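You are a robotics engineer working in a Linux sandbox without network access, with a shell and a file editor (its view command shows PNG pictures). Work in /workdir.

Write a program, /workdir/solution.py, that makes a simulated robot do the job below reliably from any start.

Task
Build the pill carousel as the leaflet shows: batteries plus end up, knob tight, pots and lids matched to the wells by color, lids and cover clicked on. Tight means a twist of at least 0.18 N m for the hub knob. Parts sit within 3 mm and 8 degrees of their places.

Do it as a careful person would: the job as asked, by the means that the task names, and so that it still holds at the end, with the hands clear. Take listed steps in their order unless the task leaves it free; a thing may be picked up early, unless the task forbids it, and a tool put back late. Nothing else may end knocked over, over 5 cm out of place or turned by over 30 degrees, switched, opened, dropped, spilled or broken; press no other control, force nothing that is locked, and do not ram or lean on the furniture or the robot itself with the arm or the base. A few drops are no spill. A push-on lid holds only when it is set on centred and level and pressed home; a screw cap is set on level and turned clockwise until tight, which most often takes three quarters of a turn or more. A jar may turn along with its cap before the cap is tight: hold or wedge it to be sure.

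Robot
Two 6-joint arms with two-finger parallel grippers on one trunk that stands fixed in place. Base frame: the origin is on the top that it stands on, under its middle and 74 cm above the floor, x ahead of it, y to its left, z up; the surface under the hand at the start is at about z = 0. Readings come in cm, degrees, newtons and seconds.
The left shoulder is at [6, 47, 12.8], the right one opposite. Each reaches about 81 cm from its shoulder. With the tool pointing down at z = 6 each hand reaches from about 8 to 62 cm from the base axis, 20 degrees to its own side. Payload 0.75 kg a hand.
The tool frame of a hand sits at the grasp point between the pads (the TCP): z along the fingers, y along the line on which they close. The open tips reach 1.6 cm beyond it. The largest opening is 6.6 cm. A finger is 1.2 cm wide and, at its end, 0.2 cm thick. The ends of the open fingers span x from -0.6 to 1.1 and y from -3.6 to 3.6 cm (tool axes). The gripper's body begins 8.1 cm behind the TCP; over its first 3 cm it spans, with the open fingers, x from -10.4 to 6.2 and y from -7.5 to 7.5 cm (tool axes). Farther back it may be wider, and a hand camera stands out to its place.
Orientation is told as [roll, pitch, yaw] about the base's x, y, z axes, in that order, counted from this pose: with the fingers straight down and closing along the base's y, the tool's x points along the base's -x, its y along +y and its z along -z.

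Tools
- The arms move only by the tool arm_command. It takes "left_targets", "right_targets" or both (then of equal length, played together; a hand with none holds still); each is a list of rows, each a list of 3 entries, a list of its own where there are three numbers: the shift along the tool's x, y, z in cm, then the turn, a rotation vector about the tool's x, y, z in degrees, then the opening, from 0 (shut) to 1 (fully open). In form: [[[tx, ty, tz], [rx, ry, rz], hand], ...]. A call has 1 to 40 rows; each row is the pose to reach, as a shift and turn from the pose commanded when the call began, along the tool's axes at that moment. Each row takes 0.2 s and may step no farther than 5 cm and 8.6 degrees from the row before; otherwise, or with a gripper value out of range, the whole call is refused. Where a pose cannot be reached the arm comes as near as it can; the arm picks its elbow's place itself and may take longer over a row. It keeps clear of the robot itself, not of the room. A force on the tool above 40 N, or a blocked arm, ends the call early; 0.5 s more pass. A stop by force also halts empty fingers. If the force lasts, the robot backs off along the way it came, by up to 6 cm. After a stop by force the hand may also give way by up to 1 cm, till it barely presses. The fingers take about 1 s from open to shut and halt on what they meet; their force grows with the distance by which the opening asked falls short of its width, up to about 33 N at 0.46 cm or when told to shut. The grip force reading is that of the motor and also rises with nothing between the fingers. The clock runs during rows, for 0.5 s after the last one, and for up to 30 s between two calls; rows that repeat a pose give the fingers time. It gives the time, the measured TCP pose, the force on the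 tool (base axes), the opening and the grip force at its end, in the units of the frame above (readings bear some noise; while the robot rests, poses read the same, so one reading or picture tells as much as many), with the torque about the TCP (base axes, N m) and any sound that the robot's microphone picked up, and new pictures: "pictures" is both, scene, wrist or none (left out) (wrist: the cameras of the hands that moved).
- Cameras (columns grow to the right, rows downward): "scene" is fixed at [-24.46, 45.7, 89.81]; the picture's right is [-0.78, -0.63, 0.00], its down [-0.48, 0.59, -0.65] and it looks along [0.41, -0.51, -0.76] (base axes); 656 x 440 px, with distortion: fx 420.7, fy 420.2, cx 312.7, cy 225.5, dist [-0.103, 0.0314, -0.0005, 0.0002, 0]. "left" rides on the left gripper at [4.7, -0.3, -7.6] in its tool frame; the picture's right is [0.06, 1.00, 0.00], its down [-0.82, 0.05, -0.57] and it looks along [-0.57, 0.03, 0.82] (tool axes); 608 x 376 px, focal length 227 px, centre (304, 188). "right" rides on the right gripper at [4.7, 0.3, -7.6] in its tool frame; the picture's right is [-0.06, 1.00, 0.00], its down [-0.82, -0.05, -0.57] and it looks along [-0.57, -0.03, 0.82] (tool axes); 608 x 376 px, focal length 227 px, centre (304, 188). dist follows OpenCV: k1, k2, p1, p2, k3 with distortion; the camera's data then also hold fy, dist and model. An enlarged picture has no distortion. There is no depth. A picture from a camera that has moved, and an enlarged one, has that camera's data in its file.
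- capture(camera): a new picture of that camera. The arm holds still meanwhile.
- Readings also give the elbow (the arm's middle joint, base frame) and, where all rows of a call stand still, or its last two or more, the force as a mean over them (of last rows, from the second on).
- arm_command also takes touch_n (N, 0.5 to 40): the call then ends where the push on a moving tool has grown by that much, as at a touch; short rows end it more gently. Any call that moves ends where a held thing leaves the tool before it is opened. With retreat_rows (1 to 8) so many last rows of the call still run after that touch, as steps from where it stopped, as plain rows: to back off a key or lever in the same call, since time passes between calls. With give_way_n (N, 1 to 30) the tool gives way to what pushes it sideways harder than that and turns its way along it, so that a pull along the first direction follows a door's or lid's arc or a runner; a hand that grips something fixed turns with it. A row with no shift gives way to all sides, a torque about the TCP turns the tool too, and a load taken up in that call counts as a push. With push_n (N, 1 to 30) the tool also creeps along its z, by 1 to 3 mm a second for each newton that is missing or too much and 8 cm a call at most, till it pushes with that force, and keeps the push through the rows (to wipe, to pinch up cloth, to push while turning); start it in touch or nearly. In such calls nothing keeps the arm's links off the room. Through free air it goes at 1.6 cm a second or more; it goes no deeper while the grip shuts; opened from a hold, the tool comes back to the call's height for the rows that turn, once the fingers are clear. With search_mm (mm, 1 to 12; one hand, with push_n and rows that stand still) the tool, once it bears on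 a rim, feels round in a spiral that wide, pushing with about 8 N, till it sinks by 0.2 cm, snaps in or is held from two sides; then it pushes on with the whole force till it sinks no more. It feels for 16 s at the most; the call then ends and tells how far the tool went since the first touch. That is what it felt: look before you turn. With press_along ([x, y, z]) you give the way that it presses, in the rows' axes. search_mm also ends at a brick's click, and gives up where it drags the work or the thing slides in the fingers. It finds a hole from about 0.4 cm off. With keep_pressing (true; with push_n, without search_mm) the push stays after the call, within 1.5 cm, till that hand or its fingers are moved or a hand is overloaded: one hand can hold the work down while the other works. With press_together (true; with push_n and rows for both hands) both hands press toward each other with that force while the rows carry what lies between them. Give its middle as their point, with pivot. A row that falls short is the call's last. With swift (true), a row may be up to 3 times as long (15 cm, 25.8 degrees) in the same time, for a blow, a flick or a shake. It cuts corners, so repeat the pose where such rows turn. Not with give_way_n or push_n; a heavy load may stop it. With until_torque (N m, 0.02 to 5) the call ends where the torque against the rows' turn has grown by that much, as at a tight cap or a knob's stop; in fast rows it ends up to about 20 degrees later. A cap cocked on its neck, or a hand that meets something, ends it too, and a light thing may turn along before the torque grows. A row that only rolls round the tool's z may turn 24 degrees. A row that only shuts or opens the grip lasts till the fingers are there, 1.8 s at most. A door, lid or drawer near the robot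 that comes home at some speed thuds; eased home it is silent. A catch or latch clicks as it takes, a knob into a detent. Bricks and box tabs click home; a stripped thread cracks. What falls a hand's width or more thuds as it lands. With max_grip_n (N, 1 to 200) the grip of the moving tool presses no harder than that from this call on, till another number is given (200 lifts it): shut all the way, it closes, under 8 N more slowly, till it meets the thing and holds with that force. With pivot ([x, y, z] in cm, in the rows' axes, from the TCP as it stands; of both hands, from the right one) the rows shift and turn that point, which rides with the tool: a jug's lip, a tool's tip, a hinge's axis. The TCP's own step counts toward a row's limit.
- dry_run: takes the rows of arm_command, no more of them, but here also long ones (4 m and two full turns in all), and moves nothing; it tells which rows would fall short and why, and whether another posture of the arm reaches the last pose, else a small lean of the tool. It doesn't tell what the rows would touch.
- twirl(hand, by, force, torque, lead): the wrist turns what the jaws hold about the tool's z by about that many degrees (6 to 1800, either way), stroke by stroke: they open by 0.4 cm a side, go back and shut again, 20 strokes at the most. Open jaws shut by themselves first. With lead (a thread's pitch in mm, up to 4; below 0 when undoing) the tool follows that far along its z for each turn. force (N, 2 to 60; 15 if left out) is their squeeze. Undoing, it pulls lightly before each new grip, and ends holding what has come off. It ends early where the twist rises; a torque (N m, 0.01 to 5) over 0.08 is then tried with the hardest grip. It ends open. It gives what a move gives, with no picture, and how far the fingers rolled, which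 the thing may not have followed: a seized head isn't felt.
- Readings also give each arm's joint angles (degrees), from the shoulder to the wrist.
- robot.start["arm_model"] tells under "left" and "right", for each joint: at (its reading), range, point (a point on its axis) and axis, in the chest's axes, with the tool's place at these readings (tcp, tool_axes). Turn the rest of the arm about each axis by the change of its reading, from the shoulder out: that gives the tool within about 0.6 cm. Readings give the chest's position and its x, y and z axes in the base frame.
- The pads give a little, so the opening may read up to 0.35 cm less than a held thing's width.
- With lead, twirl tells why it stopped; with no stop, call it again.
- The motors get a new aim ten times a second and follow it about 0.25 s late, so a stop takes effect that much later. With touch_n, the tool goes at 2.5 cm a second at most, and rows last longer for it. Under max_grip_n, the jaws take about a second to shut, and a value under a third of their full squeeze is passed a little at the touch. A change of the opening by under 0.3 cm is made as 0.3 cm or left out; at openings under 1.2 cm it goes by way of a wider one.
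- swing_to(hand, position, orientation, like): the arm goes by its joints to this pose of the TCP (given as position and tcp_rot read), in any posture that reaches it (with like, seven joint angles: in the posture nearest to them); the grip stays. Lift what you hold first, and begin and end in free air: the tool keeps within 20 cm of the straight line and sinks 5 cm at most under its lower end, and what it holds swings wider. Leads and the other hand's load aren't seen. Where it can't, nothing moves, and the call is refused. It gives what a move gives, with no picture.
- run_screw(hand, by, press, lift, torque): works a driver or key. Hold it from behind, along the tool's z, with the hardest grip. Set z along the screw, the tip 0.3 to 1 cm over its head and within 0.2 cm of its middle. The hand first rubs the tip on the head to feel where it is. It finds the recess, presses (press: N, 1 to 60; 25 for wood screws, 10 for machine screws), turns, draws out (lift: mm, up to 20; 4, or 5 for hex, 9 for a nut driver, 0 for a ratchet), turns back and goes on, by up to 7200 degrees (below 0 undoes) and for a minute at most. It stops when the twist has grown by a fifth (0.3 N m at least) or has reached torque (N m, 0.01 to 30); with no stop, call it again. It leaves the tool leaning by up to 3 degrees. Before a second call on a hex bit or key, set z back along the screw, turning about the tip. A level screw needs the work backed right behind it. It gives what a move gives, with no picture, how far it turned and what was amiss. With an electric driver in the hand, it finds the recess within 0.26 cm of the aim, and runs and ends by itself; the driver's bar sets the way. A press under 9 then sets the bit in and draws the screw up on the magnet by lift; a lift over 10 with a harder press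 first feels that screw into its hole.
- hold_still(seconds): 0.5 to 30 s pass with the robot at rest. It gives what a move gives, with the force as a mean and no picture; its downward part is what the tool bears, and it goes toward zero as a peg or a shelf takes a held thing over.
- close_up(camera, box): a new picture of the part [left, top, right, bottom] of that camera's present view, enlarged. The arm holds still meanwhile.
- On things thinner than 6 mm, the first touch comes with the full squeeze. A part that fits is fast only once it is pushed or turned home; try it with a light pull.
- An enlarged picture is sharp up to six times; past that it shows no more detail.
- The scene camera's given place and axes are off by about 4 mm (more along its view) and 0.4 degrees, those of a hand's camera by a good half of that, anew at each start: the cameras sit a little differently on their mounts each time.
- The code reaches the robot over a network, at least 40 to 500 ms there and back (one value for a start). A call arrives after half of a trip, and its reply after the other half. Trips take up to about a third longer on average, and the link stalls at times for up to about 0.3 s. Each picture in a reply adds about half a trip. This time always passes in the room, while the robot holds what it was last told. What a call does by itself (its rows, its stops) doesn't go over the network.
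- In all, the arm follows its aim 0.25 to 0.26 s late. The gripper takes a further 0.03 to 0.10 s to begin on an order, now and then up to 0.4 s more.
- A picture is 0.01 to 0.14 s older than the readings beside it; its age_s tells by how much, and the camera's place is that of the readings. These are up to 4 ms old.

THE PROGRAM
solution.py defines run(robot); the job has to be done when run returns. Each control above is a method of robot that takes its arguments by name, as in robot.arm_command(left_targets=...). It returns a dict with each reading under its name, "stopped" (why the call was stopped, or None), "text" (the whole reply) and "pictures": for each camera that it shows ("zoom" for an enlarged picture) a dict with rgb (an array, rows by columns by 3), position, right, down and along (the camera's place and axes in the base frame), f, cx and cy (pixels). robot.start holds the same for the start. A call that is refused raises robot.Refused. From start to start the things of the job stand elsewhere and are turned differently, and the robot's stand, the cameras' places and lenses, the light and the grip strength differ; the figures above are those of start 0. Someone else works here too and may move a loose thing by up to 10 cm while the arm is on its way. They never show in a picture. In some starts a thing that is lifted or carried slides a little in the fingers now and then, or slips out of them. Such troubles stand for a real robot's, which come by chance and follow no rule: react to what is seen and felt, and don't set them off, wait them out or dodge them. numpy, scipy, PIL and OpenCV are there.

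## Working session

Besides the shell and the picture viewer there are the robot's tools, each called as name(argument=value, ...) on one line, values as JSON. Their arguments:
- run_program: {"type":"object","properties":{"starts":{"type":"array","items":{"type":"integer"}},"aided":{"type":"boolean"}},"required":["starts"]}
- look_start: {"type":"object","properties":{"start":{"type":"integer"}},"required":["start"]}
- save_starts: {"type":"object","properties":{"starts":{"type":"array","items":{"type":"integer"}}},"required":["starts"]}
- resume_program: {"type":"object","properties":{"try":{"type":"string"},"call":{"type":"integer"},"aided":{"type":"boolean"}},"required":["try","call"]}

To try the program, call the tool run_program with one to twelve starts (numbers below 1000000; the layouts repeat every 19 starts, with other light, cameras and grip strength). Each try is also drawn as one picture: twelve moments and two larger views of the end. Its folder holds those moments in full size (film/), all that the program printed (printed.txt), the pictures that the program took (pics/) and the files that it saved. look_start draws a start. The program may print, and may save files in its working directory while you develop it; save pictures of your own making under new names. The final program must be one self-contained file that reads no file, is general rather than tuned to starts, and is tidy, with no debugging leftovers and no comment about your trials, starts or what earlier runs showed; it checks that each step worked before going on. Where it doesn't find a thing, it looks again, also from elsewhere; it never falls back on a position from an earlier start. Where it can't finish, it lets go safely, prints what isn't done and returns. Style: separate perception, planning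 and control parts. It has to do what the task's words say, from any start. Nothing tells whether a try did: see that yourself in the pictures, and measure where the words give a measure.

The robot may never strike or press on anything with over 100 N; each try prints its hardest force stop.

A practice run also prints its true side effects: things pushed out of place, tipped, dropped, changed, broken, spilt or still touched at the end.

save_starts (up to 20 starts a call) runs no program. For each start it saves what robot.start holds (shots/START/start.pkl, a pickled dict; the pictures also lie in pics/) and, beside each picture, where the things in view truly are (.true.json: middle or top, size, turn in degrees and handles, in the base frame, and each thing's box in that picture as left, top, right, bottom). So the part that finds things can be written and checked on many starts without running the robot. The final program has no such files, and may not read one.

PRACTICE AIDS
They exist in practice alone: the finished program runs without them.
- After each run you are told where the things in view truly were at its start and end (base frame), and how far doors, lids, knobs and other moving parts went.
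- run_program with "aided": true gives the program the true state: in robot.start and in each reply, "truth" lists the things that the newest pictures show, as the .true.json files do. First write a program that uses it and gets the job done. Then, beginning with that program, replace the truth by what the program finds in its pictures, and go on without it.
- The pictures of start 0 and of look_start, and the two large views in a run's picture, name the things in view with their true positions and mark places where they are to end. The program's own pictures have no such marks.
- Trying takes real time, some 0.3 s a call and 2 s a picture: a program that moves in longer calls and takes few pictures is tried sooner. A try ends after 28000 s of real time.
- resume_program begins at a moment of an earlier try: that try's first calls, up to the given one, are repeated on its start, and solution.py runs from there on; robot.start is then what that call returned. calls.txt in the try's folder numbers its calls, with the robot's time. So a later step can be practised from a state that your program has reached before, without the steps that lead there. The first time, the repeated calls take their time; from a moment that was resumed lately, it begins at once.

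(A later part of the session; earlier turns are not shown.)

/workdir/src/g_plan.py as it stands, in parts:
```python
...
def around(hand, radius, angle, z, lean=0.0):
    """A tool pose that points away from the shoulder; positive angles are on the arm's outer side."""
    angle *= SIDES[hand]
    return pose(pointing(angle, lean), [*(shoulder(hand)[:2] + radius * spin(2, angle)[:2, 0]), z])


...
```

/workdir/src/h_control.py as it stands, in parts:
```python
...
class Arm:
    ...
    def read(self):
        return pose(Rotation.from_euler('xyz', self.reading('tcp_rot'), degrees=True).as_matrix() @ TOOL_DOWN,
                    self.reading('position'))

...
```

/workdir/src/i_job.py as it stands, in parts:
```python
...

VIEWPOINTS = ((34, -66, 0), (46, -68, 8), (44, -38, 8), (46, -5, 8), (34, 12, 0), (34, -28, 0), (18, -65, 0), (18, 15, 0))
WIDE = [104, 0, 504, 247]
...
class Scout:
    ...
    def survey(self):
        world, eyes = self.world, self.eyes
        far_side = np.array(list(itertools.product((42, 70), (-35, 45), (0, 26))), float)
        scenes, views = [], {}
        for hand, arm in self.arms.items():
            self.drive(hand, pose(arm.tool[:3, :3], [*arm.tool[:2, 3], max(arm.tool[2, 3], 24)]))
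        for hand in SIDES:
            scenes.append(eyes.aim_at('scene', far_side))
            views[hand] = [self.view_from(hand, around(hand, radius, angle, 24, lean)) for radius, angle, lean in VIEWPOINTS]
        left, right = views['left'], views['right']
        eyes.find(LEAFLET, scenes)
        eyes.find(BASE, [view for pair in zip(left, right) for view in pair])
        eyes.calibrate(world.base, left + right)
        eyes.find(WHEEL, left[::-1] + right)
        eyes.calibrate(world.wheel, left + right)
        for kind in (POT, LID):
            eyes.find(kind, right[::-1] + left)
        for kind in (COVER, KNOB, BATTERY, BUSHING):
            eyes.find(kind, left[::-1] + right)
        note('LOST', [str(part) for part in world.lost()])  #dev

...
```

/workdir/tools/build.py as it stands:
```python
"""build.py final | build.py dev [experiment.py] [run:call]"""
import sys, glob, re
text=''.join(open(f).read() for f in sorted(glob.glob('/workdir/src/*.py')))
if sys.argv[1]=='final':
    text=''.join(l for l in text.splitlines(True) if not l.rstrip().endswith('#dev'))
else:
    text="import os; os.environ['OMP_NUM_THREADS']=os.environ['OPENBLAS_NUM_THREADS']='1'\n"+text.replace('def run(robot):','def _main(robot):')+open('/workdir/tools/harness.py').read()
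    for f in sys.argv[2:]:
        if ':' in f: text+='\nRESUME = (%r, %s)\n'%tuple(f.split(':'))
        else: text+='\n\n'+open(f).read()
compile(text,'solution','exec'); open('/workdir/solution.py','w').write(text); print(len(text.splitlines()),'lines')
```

```bash
cd /workdir && python - <<'E'
p='/workdir/src/i_job.py'; s=open(p).read()
a=s.index('VIEWPOINTS = '); b=s.index('WIDE =')
s=s[:a]+'''VIEWPOINTS = ((48, -60, 0), (44, -10, 10), (32, -10, 10), (26, 10, 0), (14, 40, -10), (14, 0, 0), (14, -80, 0), (21, -80, 0),
              (32, -30, 0))
'''+s[b:]
s=s.replace("around(hand, radius, angle, 24, lean)","around(hand, radius, angle, 25, lean)")
s=s.replace("[view for pair in zip(left, right) for view in pair]","[view for pair in zip(left, right) for view in pair]")
open(p,'w').write(s)
E
python tools/build.py dev
```

```text
1814 lines
```

run_program(starts=[14,2,6])

```text
start 14: the program ran to its end; ended at 389 s after 154 calls; force stops 0; side effects: pc cell1 is still touched; picture: runs/015_start14/film.png
truly, at the start (base frame, cm): carousel base middle [29.9, 5.8, 3.5], turned -90.0 degrees; battery middle [22.2, 50.5, 2.5], turned -150.0 degrees; battery middle [45.0, 58.6, 2.5], turned -163.0 degrees; pill pot middle [10.2, -4.4, 1.7], turned 109.0 degrees; pill pot middle [23.6, -38.1, 1.7], turned 170.0 degrees; pill pot middle [26.2, -31.2, 1.7], turned -91.0 degrees; pill pot middle [6.7, -18.6, 1.7], turned -30.0 degrees; pill pot middle [28.3, -20.4, 1.7], turned -65.0 degrees; pill pot middle [15.1, -20.4, 1.7], turned -161.0 degrees; pill pot middle [21.3, -12.6, 1.7], turned 166.0 degrees; brass bushing middle [17.1, 26.7, 1.9], turned -146.0 degrees; day wheel middle [40.8, 33.4, 1.8], turned -78.0 degrees; pill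 pot lid middle [42.1, -37.2, 0.6], turned 169.0 degrees; pill pot lid middle [54.6, -21.4, 0.6], turned -94.0 degrees; pill pot lid middle [37.3, -13.7, 0.6], turned -115.0 degrees; pill pot lid middle [33.4, -31.9, 0.6], turned -85.0 degrees
truly, at the end (base frame, cm): carousel base middle [29.9, 5.8, 3.5], turned -90.0 degrees; battery middle [22.2, 50.5, 2.5], turned -150.0 degrees; battery middle [29.7, -4.9, 7.8], turned 123.0 degrees; pill pot middle [10.2, -4.4, 1.7], turned 109.0 degrees; pill pot middle [23.6, -38.1, 1.7], turned 170.0 degrees; pill pot middle [26.2, -31.2, 1.7], turned -91.0 degrees; pill pot middle [6.7, -18.6, 1.7], turned -30.0 degrees; pill pot middle [28.3, -20.4, 1.7], turned -65.0 degrees; pill pot middle [15.1, -20.4, 1.7], turned -161.0 degrees; pill pot middle [21.3, -12.6, 1.7], turned 166.0 degrees; day wheel middle [40.8, 33.4, 1.8], turned -78.0 degrees; pill pot lid middle [42.1, -37.2, 0.6], turned 169.0 degrees; pill pot lid middle [54.6, -21.4, 0.6], turned -94.0 degrees; pill pot lid middle [37.3, -13.7, 0.6], turned -115.0 degrees; pill pot lid middle [33.4, -31.9, 0.6], turned -85.0 degrees; pill pot lid middle [46.5, -18.9, 0.6], turned -100.0 degrees
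CRASH 
  File "solution.py", line 1712, in install
    raise Trouble(f'the {part} could not be fitted')
<run_path>.Trouble: the battery could not be fitted

start 2: the program ran to its end; ended at 518 s after 228 calls; force stops 0; side effects: pc cell1 is still touched; picture: runs/015_start2/film.png
truly, at the start (base frame, cm): carousel base middle [25.9, 4.0, 3.5], turned -15.0 degrees; battery middle [37.3, 50.1, 2.5], turned -100.0 degrees; battery middle [8.7, 27.2, 2.5], turned 142.0 degrees; pill pot middle [12.7, -17.8, 1.7], turned 50.0 degrees; pill pot middle [12.4, -34.3, 1.7], turned 123.0 degrees; pill pot middle [31.2, -29.3, 1.7], turned -61.0 degrees; pill pot middle [23.6, -35.9, 1.7], turned 128.0 degrees; pill pot middle [31.2, -22.7, 1.7], turned -95.0 degrees; pill pot middle [21.8, -24.8, 1.7], turned -170.0 degrees; pill pot middle [30.5, -15.6, 1.7], turned 26.0 degrees; brass bushing middle [57.1, 39.8, 1.9], turned -12.0 degrees; day wheel middle [40.9, 33.2, 1.8], turned -74.0 degrees; pill pot lid middle [36.9, -41.2, 0.6], turned 180.0 degrees; pill pot lid middle [45.9, -19.0, 0.6], turned -108.0 degrees; pill pot lid middle [38.5, -15.0, 0.6], turned -96.0 degrees; pill pot lid middle [41.4, -30.4, 0.6], turned 156.0 degrees
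truly, at the end (base frame, cm): carousel base middle [25.9, 4.0, 3.5], turned -16.0 degrees; battery middle [35.9, 0.7, 4.9], turned -161.0 degrees; battery middle [36.9, 4.4, 8.0], turned 146.0 degrees; pill pot middle [12.7, -17.8, 1.7], turned 50.0 degrees; pill pot middle [12.4, -34.3, 1.7], turned 123.0 degrees; pill pot middle [31.2, -29.3, 1.7], turned -61.0 degrees; pill pot middle [23.6, -35.9, 1.7], turned 128.0 degrees; pill pot middle [31.2, -22.7, 1.7], turned -95.0 degrees; pill pot middle [21.8, -24.8, 1.7], turned -170.0 degrees; pill pot middle [30.5, -15.6, 1.7], turned 26.0 degrees; brass bushing middle [57.1, 39.8, 1.9], turned -12.0 degrees; day wheel middle [40.9, 33.2, 1.8], turned -74.0 degrees; pill pot lid middle [36.9, -41.2, 0.6], turned 180.0 degrees; pill pot lid middle [45.9, -19.0, 0.6], turned -108.0 degrees; pill pot lid middle [38.5, -15.0, 0.6], turned -96.0 degrees; pill pot lid middle [41.4, -30.4, 0.6], turned 156.0 degrees
CRASH 
  File "solution.py", line 1712, in install
    raise Trouble(f'the {part} could not be fitted')
<run_path>.Trouble: the battery could not be fitted

start 6: the program ran to its end; ended at 919 s after 440 calls; force stops 2, the hardest at 40 N; side effects: pc knob is still touched; pc knob does not stay where it was left; picture: runs/015_start6/film.png
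truly, at the start (base frame, cm): carousel base middle [32.3, 5.4, 3.5], turned -90.0 degrees; battery middle [32.0, 56.2, 2.5], turned 170.0 degrees; battery middle [25.4, 49.7, 2.5], turned -120.0 degrees; pill pot middle [19.6, -12.9, 1.7], turned -61.0 degrees; pill pot middle [21.7, -43.3, 1.7], turned 146.0 degrees; pill pot middle [30.8, -29.8, 1.7], turned 144.0 degrees; pill pot middle [23.5, -29.7, 1.7], turned 34.0 degrees; pill pot middle [30.4, -22.5, 1.7], turned -85.0 degrees; pill pot middle [19.0, -19.6, 1.7], turned -70.0 degrees; pill pot middle [29.2, -13.2, 1.7], turned -46.0 degrees; brass bushing middle [19.9, 40.2, 1.9], turned 21.0 degrees; day wheel middle [39.7, 33.2, 1.8], turned -73.0 degrees; pill pot lid middle [46.7, -39.4, 0.6], turned 160.0 degrees; pill pot lid middle [49.7, -20.9, 0.6], turned -137.0 degrees; pill pot lid middle [36.0, -12.7, 0.6], turned -178.0 degrees; pill pot lid middle [37.5, -29.7, 0.6], turned -99.0 degrees
truly, at the end (base frame, cm): carousel base middle [32.3, 6.1, 3.8], turned -91.0 degrees; pill pot middle [19.6, -12.9, 1.7], turned -61.0 degrees; pill pot middle [21.7, -43.3, 1.7], turned 146.0 degrees; pill pot middle [30.8, -29.8, 1.7], turned 144.0 degrees; pill pot middle [23.5, -29.7, 1.7], turned 34.0 degrees; pill pot middle [30.4, -22.5, 1.7], turned -85.0 degrees; pill pot middle [19.0, -19.6, 1.7], turned -70.0 degrees; pill pot middle [29.2, -13.2, 1.7], turned -46.0 degrees; day wheel middle [34.0, 9.0, 4.6], turned -91.0 degrees; pill pot lid middle [46.7, -39.4, 0.6], turned 160.0 degrees; pill pot lid middle [49.7, -20.9, 0.6], turned -137.0 degrees; pill pot lid middle [36.0, -12.7, 0.6], turned -178.0 degrees; pill pot lid middle [37.5, -29.7, 0.6], turned -99.0 degrees; pill pot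 lid middle [49.2, -1.9, 0.6], turned -68.0 degrees; pill pot lid middle [51.0, -31.7, 0.6], turned 92.0 degrees; pill pot lid middle [43.5, -12.6, 0.6], turned -79.0 degrees
CRASH  row 6 (left hand): the force on the tool passed its limit at 40 N (the readings are from after the stop); the commanded pose is now the measured one
```

```bash
cd /workdir; for r in runs/015_*; do echo == $r; grep -E "LOST|MISHAP|SEARCH|STOPPED|REFUSED|Error|Trouble|END|NO CLICK|MISSING" $r/notes.txt | cut -c1-200 | head -40; done
```

```text
== runs/015_start14
[44 p20 213s] LOST ['battery']
[44 p20 213s] SEARCH battery [44.87 58.95]
[76 p33 381s] MISHAP the battery does not show between the fingers
[88 p36 417s] MISHAP the battery does not show between the fingers
[99 p39 453s] MISHAP the battery does not show between the fingers
[109 p42 485s] MISHAP the battery does not go home
[121 p45 532s] MISHAP the battery does not go home
[131 p48 582s] MISHAP the battery does not go home
[144 p51 649s] MISHAP the battery does not go home
[153 p54 699s] MISHAP the battery does not go home
    raise Trouble(f'the {part} could not be fitted')
<run_path>.Trouble: the battery could not be fitted
[154 p54 708s] END cpu 98.67
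== runs/015_start2
[44 p20 219s] LOST []
[47 p21 259s] MISHAP the battery is not where it was
[48 p21 262s] SEARCH battery [36.97 50.07]
[64 p26 328s] MISHAP the battery does not show between the fingers
[78 p29 386s] MISHAP the battery does not show between the fingers
[91 p32 431s] MISHAP the battery does not show between the fingers
[105 p37 475s] MISHAP the battery does not show between the fingers
[116 p40 514s] MISHAP the battery does not show between the fingers
[127 p43 571s] MISHAP the battery does not show between the fingers
[154 p51 701s] MISHAP the battery does not show between the fingers
[162 p54 736s] MISHAP the battery does not show between the fingers
[171 p57 776s] MISHAP the battery does not show between the fingers
[182 p60 830s] MISHAP the battery does not show between the fingers
[191 p63 870s] MISHAP the battery does not show between the fingers
[204 p66 917s] MISHAP the battery does not show between the fingers
[218 p69 977s] MISHAP the battery does not show between the fingers
[227 p72 1023s] MISHAP the battery does not show between the fingers
    raise Trouble(f'the {part} could not be fitted')
<run_path>.Trouble: the battery could not be fitted
[228 p72 1031s] END cpu 129.88
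== runs/015_start6
[44 p20 211s] LOST ['purple lid']
[44 p20 211s] SEARCH purple lid [ 44.03 -19.43]
[49 p22 259s] MISHAP the battery is not where it was
[50 p22 262s] SEARCH battery [32.23 56.46]
[213 p62 915s] MISHAP the knob does not go in
[268 p73 1300s] MISHAP the knob does not go in
[321 p84 1596s] MISHAP the knob does not go in
[324 p85 1613s]    REFERENCE MISSING
[372 p95 1894s] MISHAP the knob does not go in
[375 p96 1913s]    REFERENCE MISSING
[421 p106 2197s] MISHAP the knob does not go in
[424 p107 2215s]    REFERENCE MISSING
[439 p110 2307s] STOPPED stopped in row 3 (left hand): the force on the tool passed its limit at 40 N (the readings are from after the stop); the commanded pose is now the measured one
[439 p110 2307s] MISHAP stopped in row 3 (left hand): the force on the tool passed its limit at 40 N (the readings are from after the stop); the commanded pose is now the measured one
[440 p110 2313s] STOPPED stopped in row 6 (left hand): the force on the tool passed its limit at 40 N (the readings are from after the stop); the commanded pose is now the measured one
[440 p110 2313s] END cpu 179.03
```

```bash
cd /workdir && wc -l src/*.py && ls runs | tail -12
```

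```text
  195 src/a_geometry.py
  110 src/b_robot.py
  111 src/c_parts.py
  262 src/d_fit.py
   95 src/e_belief.py
  196 src/f_sight.py
  208 src/g_plan.py
  191 src/h_control.py
  359 src/i_job.py
 1727 total
009_start0
010_start14
011_start14
012_start14
013_start1
013_start22
013_start43
014_start1
014_start22
015_start14
015_start2
015_start6
```

```bash
cd /workdir && cat src/a_geometry.py src/b_robot.py src/c_parts.py
```

```text
import itertools
import math
import re
from dataclasses import dataclass

import cv2
import numpy as np
from scipy.optimize import linear_sum_assignment
from scipy.spatial import ConvexHull
from scipy.spatial.transform import Rotation

# ======================================================================================
# Geometry. Lengths are in cm, angles in degrees, poses are 4 x 4 matrices.
# ======================================================================================

UP = np.array([0.0, 0.0, 1.0])
TOOL_DOWN = np.diag([-1.0, 1.0, -1.0])


def pose(rotation=None, position=None):
    matrix = np.eye(4)
    if rotation is not None:
        matrix[:3, :3] = rotation
    if position is not None:
        matrix[:3, 3] = position
    return matrix


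def inverse(frame):
    return pose(frame[:3, :3].T, -frame[:3, :3].T @ frame[:3, 3])


def carry(frame, points):
    return np.asarray(points, float) @ frame[:3, :3].T + frame[:3, 3]


def turn(vector):
    return Rotation.from_rotvec(vector, degrees=True).as_matrix()


def turn_vector(rotation):
    return Rotation.from_matrix(rotation).as_rotvec(degrees=True)


def turn_between(a, b):
    """The smallest rotation that takes direction a to direction b."""
    axis = np.cross(a, b)
    size = np.linalg.norm(axis)
    if size < 1e-9:
        return np.eye(3) if a @ b > 0 else turn([180, 0, 0])
    return turn(axis / size * math.degrees(math.atan2(size, a @ b)))


def standing(x, y, z=0.0, yaw=0.0):
    return pose(turn([0, 0, yaw]), [x, y, z])


def shifted(frame, shift):
    return pose(frame[:3, :3], frame[:3, 3] + shift)


def heading(vector):
    return math.degrees(math.atan2(vector[1], vector[0]))


def yaw_of(frame):
    return heading(frame[:3, 0])


def tilt_of(frame):
    return angle_between(frame[:3, 2], UP)


def angle_between(a, b):
    return math.degrees(math.atan2(np.linalg.norm(np.cross(a, b)), np.dot(a, b)))


def wrap(angle, period=360.0):
    return (angle + period / 2) % period - period / 2


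def unit(vector):
    return vector / np.linalg.norm(vector, axis=-1, keepdims=True)


def distance(a, b):
    """How far apart two poses are, seen from above."""
    return float(np.linalg.norm(a[:2, 3] - b[:2, 3]))


def angle_apart(a, b):
    return float(np.linalg.norm(turn_vector(b[:3, :3] @ a[:3, :3].T)))


def between(a, b, share):
    return pose(turn(share * turn_vector(b[:3, :3] @ a[:3, :3].T)) @ a[:3, :3], a[:3, 3] + share * (b[:3, 3] - a[:3, 3]))


def steps_between(a, b, stride, swing=8.0):
    """Poses in a straight line after a, up to and with b, no more than `stride` cm and `swing` degrees apart."""
    count = max(1, math.ceil(max(np.linalg.norm(b[:3, 3] - a[:3, 3]) / stride, angle_apart(a, b) / swing)))
    return [between(a, b, k / count) for k in range(1, count + 1)]


class Shape:
    """A part as upright tubes and convex blocks, with the edges that show in a picture."""

    def __init__(self):
        self.rings, self.walls, self.lines, self.tubes, self.hulls = [], [], [], [], []

    def ring(self, radius, z, at=(0, 0)):
        self.rings.append((*at, radius, z))
        return self

    def wall(self, radius, low, high, at=(0, 0)):
        self.walls.append((*at, radius, low, high))
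        return self

    def line(self, a, b):
        self.lines.append((np.array(a, float), np.array(b, float)))
        return self

    def solid_tube(self, inner, outer, low, high, at=(0, 0)):
        self.tubes.append((*at, inner, outer, low, high))
        return self

    def solid_hull(self, corners):
        self.hulls.append(np.unique(ConvexHull(corners).equations.round(6), axis=0))
        return self

    def solid_box(self, low, high):
        return self.solid_hull(list(itertools.product(*zip(low, high))))

    def tube(self, inner, outer, low, high, at=(0, 0)):
        self.solid_tube(inner, outer, low, high, at).wall(outer, low, high, at)
        self.ring(outer, low, at).ring(outer, high, at)
        return self.ring(inner, high, at) if inner else self

    def box(self, low, high):
        corners = list(itertools.product(*zip(low, high)))
        for a, b in itertools.combinations(corners, 2):
            if sum(i != j for i, j in zip(a, b)) == 1:
                self.line(a, b)
        return self.solid_box(low, high)

    def edges(self, eye, step):
        """Points along the edges, about a step apart, and the edges' directions there."""
        points, directions = [], []
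        for x, y, radius, z in self.rings:
            a = np.linspace(0, 2 * np.pi, max(12, int(2 * np.pi * radius / step)), endpoint=False)
            points.append(np.c_[x + radius * np.cos(a), y + radius * np.sin(a), np.full(len(a), z)])
            directions.append(np.c_[-np.sin(a), np.cos(a), np.zeros(len(a))])
        lines = list(self.lines)
        for x, y, radius, low, high in self.walls:
            away = math.hypot(eye[0] - x, eye[1] - y)
            for side in (-1, 1) if away > 1.3 * radius else ():
                a = math.atan2(eye[1] - y, eye[0] - x) + side * math.acos(radius / away)
                foot = np.array([x + radius * math.cos(a), y + radius * math.sin(a), 0])
                lines.append((foot + low * UP, foot + high * UP))
        for a, b in lines:
            count = max(1, int(np.linalg.norm(b - a) / step))
            points.append(a + np.outer((np.arange(count) + 0.5) / count, b - a))
            directions.append(np.tile(unit(b - a), (count, 1)))
        return np.vstack(points), np.vstack(directions)

    def hides(self, points, eye, margin=-0.02):
        """Which points the solids, grown by the margin, hide from the eye."""
        rays = eye - points
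        rays[np.abs(rays) < 1e-9] = 1e-9
        hidden = np.zeros(len(points), bool)
        for x, y, inner, outer, low, high in self.tubes:
            ends = (np.array([[low - margin], [high + margin]]) - points[:, 2]) / rays[:, 2]
            first, last = np.clip(ends.min(0), 0, 1), np.clip(ends.max(0), 0, 1)
            start, way = points[:, :2] - (x, y), rays[:, :2]
            nearest = np.clip(-(start * way).sum(1) / (way * way).sum(1), first, last)
            away = [np.linalg.norm(start + way * t[:, None], axis=1) for t in (nearest, first, last)]
            hidden |= (last > first) & (away[0] < outer + margin) & (np.maximum(away[1], away[2]) > inner - margin)
        for planes in self.hulls:
            slope = rays @ planes[:, :3].T + 1e-12
            crossing = (margin - points @ planes[:, :3].T - planes[:, 3]) / slope
            hidden |= np.where(slope > 0, crossing, 1).min(1, initial=1) > np.where(slope < 0, crossing, 0).max(1, initial=0)
        return hidden

    def distances(self, points):
        """How far the points are from the solids; below zero inside them."""
        nearest = np.full(len(points), np.inf)
        for x, y, inner, outer, low, high in self.tubes:
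            away = np.hypot(points[:, 0] - x, points[:, 1] - y)
            across = np.maximum(away - outer, inner - away) if inner else away - outer
            along = np.maximum(points[:, 2] - high, low - points[:, 2])
            outside = np.hypot(np.maximum(across, 0), np.maximum(along, 0))
            nearest = np.minimum(nearest, outside + np.minimum(np.maximum(across, along), 0))
        for planes in self.hulls:
            nearest = np.minimum(nearest, (points @ planes[:, :3].T + planes[:, 3]).max(1))
        return nearest


# ======================================================================================
# The robot's build.
# ======================================================================================

SIDES = {'left': 1, 'right': -1}
UPPER_ARM, FOREARM, HAND = np.array([6.0, 0.0, 30.0]), 30.0, 19.97
JOINT_RANGE = np.array([[-175, 175], [-104, 70], [2, 178], [-175, 175], [-105, 126], [-175, 175]], float)
WIDEST, TIP = 6.6, 1.7
MOUNTS = {'left': pose(turn([-28.07, -26.45, 83.65]), [4.70, -0.28, -7.555]),
          'right': pose(turn([-26.88, -28.53, 90.22]), [4.70, 0.28, -7.555])}


def shoulder(hand):
    return np.array([6.0, 47.0 * SIDES[hand], 12.8])


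def spin(axis, angle):
    c, s = math.cos(math.radians(angle)), math.sin(math.radians(angle))
    i, j = (axis + 1) % 3, (axis + 2) % 3
    matrix = np.eye(3)
    matrix[i, i], matrix[i, j], matrix[j, i], matrix[j, j] = c, -s, s, c
    return matrix


def arm_links(hand, joints):
    """The elbow, the wrist and the tool's pose at these six joint angles."""
    side = SIDES[hand]
    axes = spin(2, -side * joints[0]) @ spin(1, joints[1])
    elbow = shoulder(hand) + axes @ UPPER_ARM
    axes = axes @ spin(1, joints[2] - 90)
    wrist = elbow + FOREARM * axes[:, 0]
    axes = axes @ spin(0, -side * joints[3]) @ spin(1, joints[4]) @ spin(0, -side * joints[5])
    return elbow, wrist, pose(axes @ spin(1, 90), wrist + HAND * axes[:, 0])


def tool_at(hand, joints):
    return arm_links(hand, joints)[2]


def stretch(hand, tool):
    """How far the wrist is from the shoulder."""
    return float(np.linalg.norm(tool[:3, 3] - HAND * tool[:3, 2] - shoulder(hand)))


def joints_for(hand, tool):
    """The joint angles, elbow up, that bring the tool to this pose or as near as the arm's length allows."""
    side, upper = SIDES[hand], np.linalg.norm(UPPER_ARM)
    wrist = tool[:3, 3] - HAND * tool[:3, 2] - shoulder(hand)
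    out, span = math.hypot(wrist[0], wrist[1]), np.linalg.norm(wrist)
    rise = math.atan2(out, wrist[2]) - math.acos(np.clip((upper ** 2 + span ** 2 - FOREARM ** 2) / (2 * upper * span), -1, 1))
    drop = math.degrees(math.atan2(upper * math.cos(rise) - wrist[2], out - upper * math.sin(rise)))
    lift = math.degrees(rise - math.atan2(UPPER_ARM[0], UPPER_ARM[2]))
    m = (spin(2, heading(wrist)) @ spin(1, drop)).T @ tool[:3, :3] @ spin(1, -90)
    roll, pitch, twist = np.degrees([math.atan2(m[1, 0], -m[2, 0]), math.acos(np.clip(m[0, 0], -1, 1)),
                                     math.atan2(m[0, 1], m[0, 2])])
    return np.array([-side * heading(wrist), lift, drop + 90 - lift, -side * roll, pitch, -side * twist])


def gravity_load(hand, joints):
    """Roughly, the share of the arm's weight that twists each joint."""
    elbow, wrist, tool = arm_links(hand, joints)
    out = np.array([math.cos(math.radians(joints[0])), -SIDES[hand] * math.sin(math.radians(joints[0])), 0])
    upper, fore, grip = (elbow - shoulder(hand)) @ out, (wrist - elbow) @ out, (tool[:3, 3] - wrist) @ out
    return np.array([0, 2.1 * upper + 1.2 * fore + 0.4 * grip, 1.2 * fore + 0.4 * grip, 0, 0.4 * grip, 0]) / 30


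def pointing(yaw, lean=0.0):
    """The tool's axes with the fingers leaning away from the camera's side."""
    return spin(2, yaw) @ spin(1, -lean) @ TOOL_DOWN


def fingers_shape(gap):
    """The two fingers and their slides, a little generous, in the tool's axes."""
    wedge = np.array([[0.9, 0, 1.95], [-0.2, 0, 1.95], [0.9, 0.3, 1.95], [-0.2, 0.3, 1.95], [1.9, 0.3, -3], [1.9, 2.6, -3],
                      [-3.7, 0.7, -5.1], [-3.7, 2.6, -5.1], [0, 0.7, -6], [1.9, 2.6, -6]])
    slide = np.array([[x, y, z] for x, z in [(1.8, -2.9), (2.9, -3.6), (3.4, -5), (3, -6.2), (-3.7, -6.2), (-3.7, -5.1)]
                      for y in (0.7, 4.4)])
    shape = Shape()
    for side, corners in itertools.product((-1, 1), (wedge, slide)):
        shape.solid_hull((corners + [0, gap / 2, 0]) * [1, side, 1])
    return shape


def hand_points(gap):
    """Points on the hand's surface in the tool's axes, and how much room each one needs."""
    points = []
    for back in (0, 0.4, 0.8, 1.3, 1.9, 2.6, 3.4, 4.4):
        for x in np.linspace(-0.4 - 0.5 * back, 0.9 + 0.2 * back, 5):
            points += [(x, gap / 2 + y, TIP - back) for y in (0, 0.22 + 0.45 * back)]
    points += [(x, gap / 2 + y, z) for x, z in ((-3.7, -5.1), (-1, -3.6), (1.8, -2.9), (3.2, -4), (3.2, -7), (-3.7, -7))
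               for y in (0.5, 1.8, 3.1, 4.4)]
    points += [(x, -y, z) for x, y, z in points]
    points += itertools.product(np.linspace(-10.4, 6.2, 9), np.linspace(-7.5, 7.5, 9), [-8.1])
    points += [(x, y, z) for x in (-10.4, -2, 7.5) for y in (-7.5, 0, 7.5) for z in (-11, -15, -20)]
    points += itertools.product((4, 6.5), (-2, 0, 2), [-7])
    points = np.array(points)
    return points, np.clip(0.1 + 0.07 * (TIP - points[:, 2]), 0.1, 0.9)


def fixtures_shape():
    """The robot's mast and the feet of its arms."""
    shape = Shape().solid_tube(0, 5.4, 0, 4.5).solid_tube(0, 3.8, 0, 11).solid_tube(0, 5.3, 0, 60, (-4, 0))
    for hand in SIDES:
        shape.solid_tube(0, 10.2, 0, 1.2, shoulder(hand)[:2]).solid_tube(0, 6.8, 0, 16, shoulder(hand)[:2])
    return shape


FIXTURES = fixtures_shape()


# ======================================================================================
# The parts. Each has its origin in the middle of its underside; the base has it under the pin.
# ======================================================================================

COLOURS = ('red', 'orange', 'yellow', 'green', 'blue', 'purple', 'pink')
WELLS = {colour: 6.4 * spin(2, -90 - k * 360 / 7)[:2, 0] for k, colour in enumerate(COLOURS)}
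CELL_HOLES = ((13.72, -1.9), (13.72, 1.9))
DECK, HOLDER_TOP, PIN_TOP, WELL_FLOOR, WELL_RIM = 2.2, 4.39, 7.0, 0.35, 1.6


def circle(radius, z, at=(0, 0), count=24):
    a = np.linspace(0, 2 * np.pi, count, endpoint=False)
    return np.c_[at[0] + radius * np.cos(a), at[1] + radius * np.sin(a), np.full(count, z)]


def base_shape():
    shape = Shape().solid_tube(0, 10.29, 0, DECK).ring(10.3, 1.79).ring(10.3, DECK).ring(10.3, 0)
    shape.solid_box([8, -5, 0], [16.7, 5, DECK]).solid_box([-4.4, -13.5, 0], [4.4, -8, DECK])
    shape.box([11.73, -4, DECK], [15.72, 4, HOLDER_TOP])
    shape.solid_tube(0, 0.39, DECK, PIN_TOP).wall(0.39, DECK, 6.0).ring(0.39, DECK)
    for hole in CELL_HOLES:
        shape.ring(1.367, HOLDER_TOP, hole)
    for y in (-12.9, -10.92):
        shape.line([-3.6, y, DECK], [0.2, y, DECK])
    for x in (-3.92, 0.5):
        shape.line([x, -12.6, DECK], [x, -11.2, DECK])
    return shape


def wheel_shape():
    shape = Shape().solid_tube(0.95, 9.8, 0, WELL_FLOOR).ring(9.8, WELL_FLOOR).tube(0.95, 1.58, WELL_FLOOR, 3.6)
    for well in WELLS.values():
        shape.tube(2.03, 2.25, WELL_FLOOR, WELL_RIM, well).ring(2.03, WELL_FLOOR, well)
    return shape


def capped(radius, shoulder_z, top_radius, height):
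    """A drum whose flat top is a little narrower than its wall."""
    shape = Shape().solid_tube(0, radius, 0, shoulder_z).solid_tube(0, top_radius, 0, height)
    return shape.wall(radius, 0, shoulder_z).ring(radius, 0).ring(top_radius, height)


def leaflet_shape():
    """The folded card, with the origin in the middle of its front foot and x pointing behind it."""
    face = [(0, -21, 0), (0, 21, 0), (15, 21, 26), (15, -21, 26)]
    shape = Shape().solid_hull(face + [(19, -21, 0), (19, 21, 0)])
    for a, b in zip(face, face[1:] + face[:1]):
        shape.line(a, b)
    return shape


@dataclass(eq=False, repr=False)
class Kind:
    name: str
    shape: Shape
    radius: float
    height: float
    skin: np.ndarray
    period: float = 0.0
    width: float = 0.0
    bite: float = 0.0
    tilt_doubt: float = 0.8
    size_doubt: float = 0.008
    least_merit: float = 0.55
    attitudes: tuple = (np.eye(4),)


BASE = Kind('base', base_shape(), 10.3, PIN_TOP, circle(7, DECK), period=360, tilt_doubt=0.3, size_doubt=0.003,
            least_merit=0.5)
WHEEL = Kind('wheel', wheel_shape(), 9.8, 3.6, circle(3.2, WELL_FLOOR), period=360 / 7, width=3.16, bite=1.8,
             tilt_doubt=0.3, size_doubt=0.002, least_merit=0.5)
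COVER = Kind('cover', Shape().box([-2.355, -4.36, 0], [2.355, 4.36, 4.47]), 5.0, 4.47, circle(1.8, 4.47), period=180,
             width=4.71, bite=2.0)
BATTERY = Kind('battery', capped(1.3, 4.75, 1.21, 4.83).ring(1.3, 3.27).ring(0.37, 5.0), 1.3, 5.0, circle(0.8, 4.83),
               width=2.6, bite=2.0)
BUSHING = Kind('bushing', Shape().tube(0.54, 0.9, 0, 3.8), 0.9, 3.8, np.r_[circle(0.72, 3.8), circle(0.9, 2.5)],
               width=1.8, bite=1.8)
KNOB = Kind('knob', capped(1.71, 1.45, 1.61, 1.7), 1.72, 1.9, circle(1.2, 1.8), width=3.42, bite=1.5)
POT = Kind('pot', Shape().solid_tube(1.58, 1.87, 0, 3.38).solid_tube(0, 1.8, 0, 0.3).wall(1.87, 0.5, 3.38).ring(1.87, 3.38)
           .ring(1.58, 3.38).ring(1.82, 0), 1.9, 3.38, np.r_[circle(1.73, 3.38), circle(1.87, 2.5), circle(1.58, 2.7)],
           width=3.75, bite=1.6)
LID = Kind('lid', capped(2.21, 0.95, 2.08, 1.2), 2.25, 1.2, np.r_[circle(1.85, 1.2), circle(2.21, 0.5)], width=4.42, bite=0.95)
LEAFLET = Kind('leaflet', leaflet_shape(), 28.0, 26.0, np.array([[15 * s, y, 26 * s] for s in (0.2, 0.5, 0.8) for y in range(-18, 19, 4)]),
               period=360, least_merit=0.4)


@dataclass(eq=False, repr=False)
class Part:
    """`state` is one of lost, loose, held and fitted; `attitude` is the pose apart from x, y and yaw."""
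    kind: Kind
    colour: str = ''
    state: str = 'lost'
    attitude: np.ndarray = None

    def __str__(self):
        return f'{self.colour} {self.kind.name}'.strip()


@dataclass
class Seat:
    """Where a part belongs on its carrier.

    The part passes over everything at the height `clear` above it and has to be in line within `tolerance` at `mouth`.
    """
    carrier: Part
    offset: np.ndarray
    clear: float
    mouth: float
    tolerance: float
```

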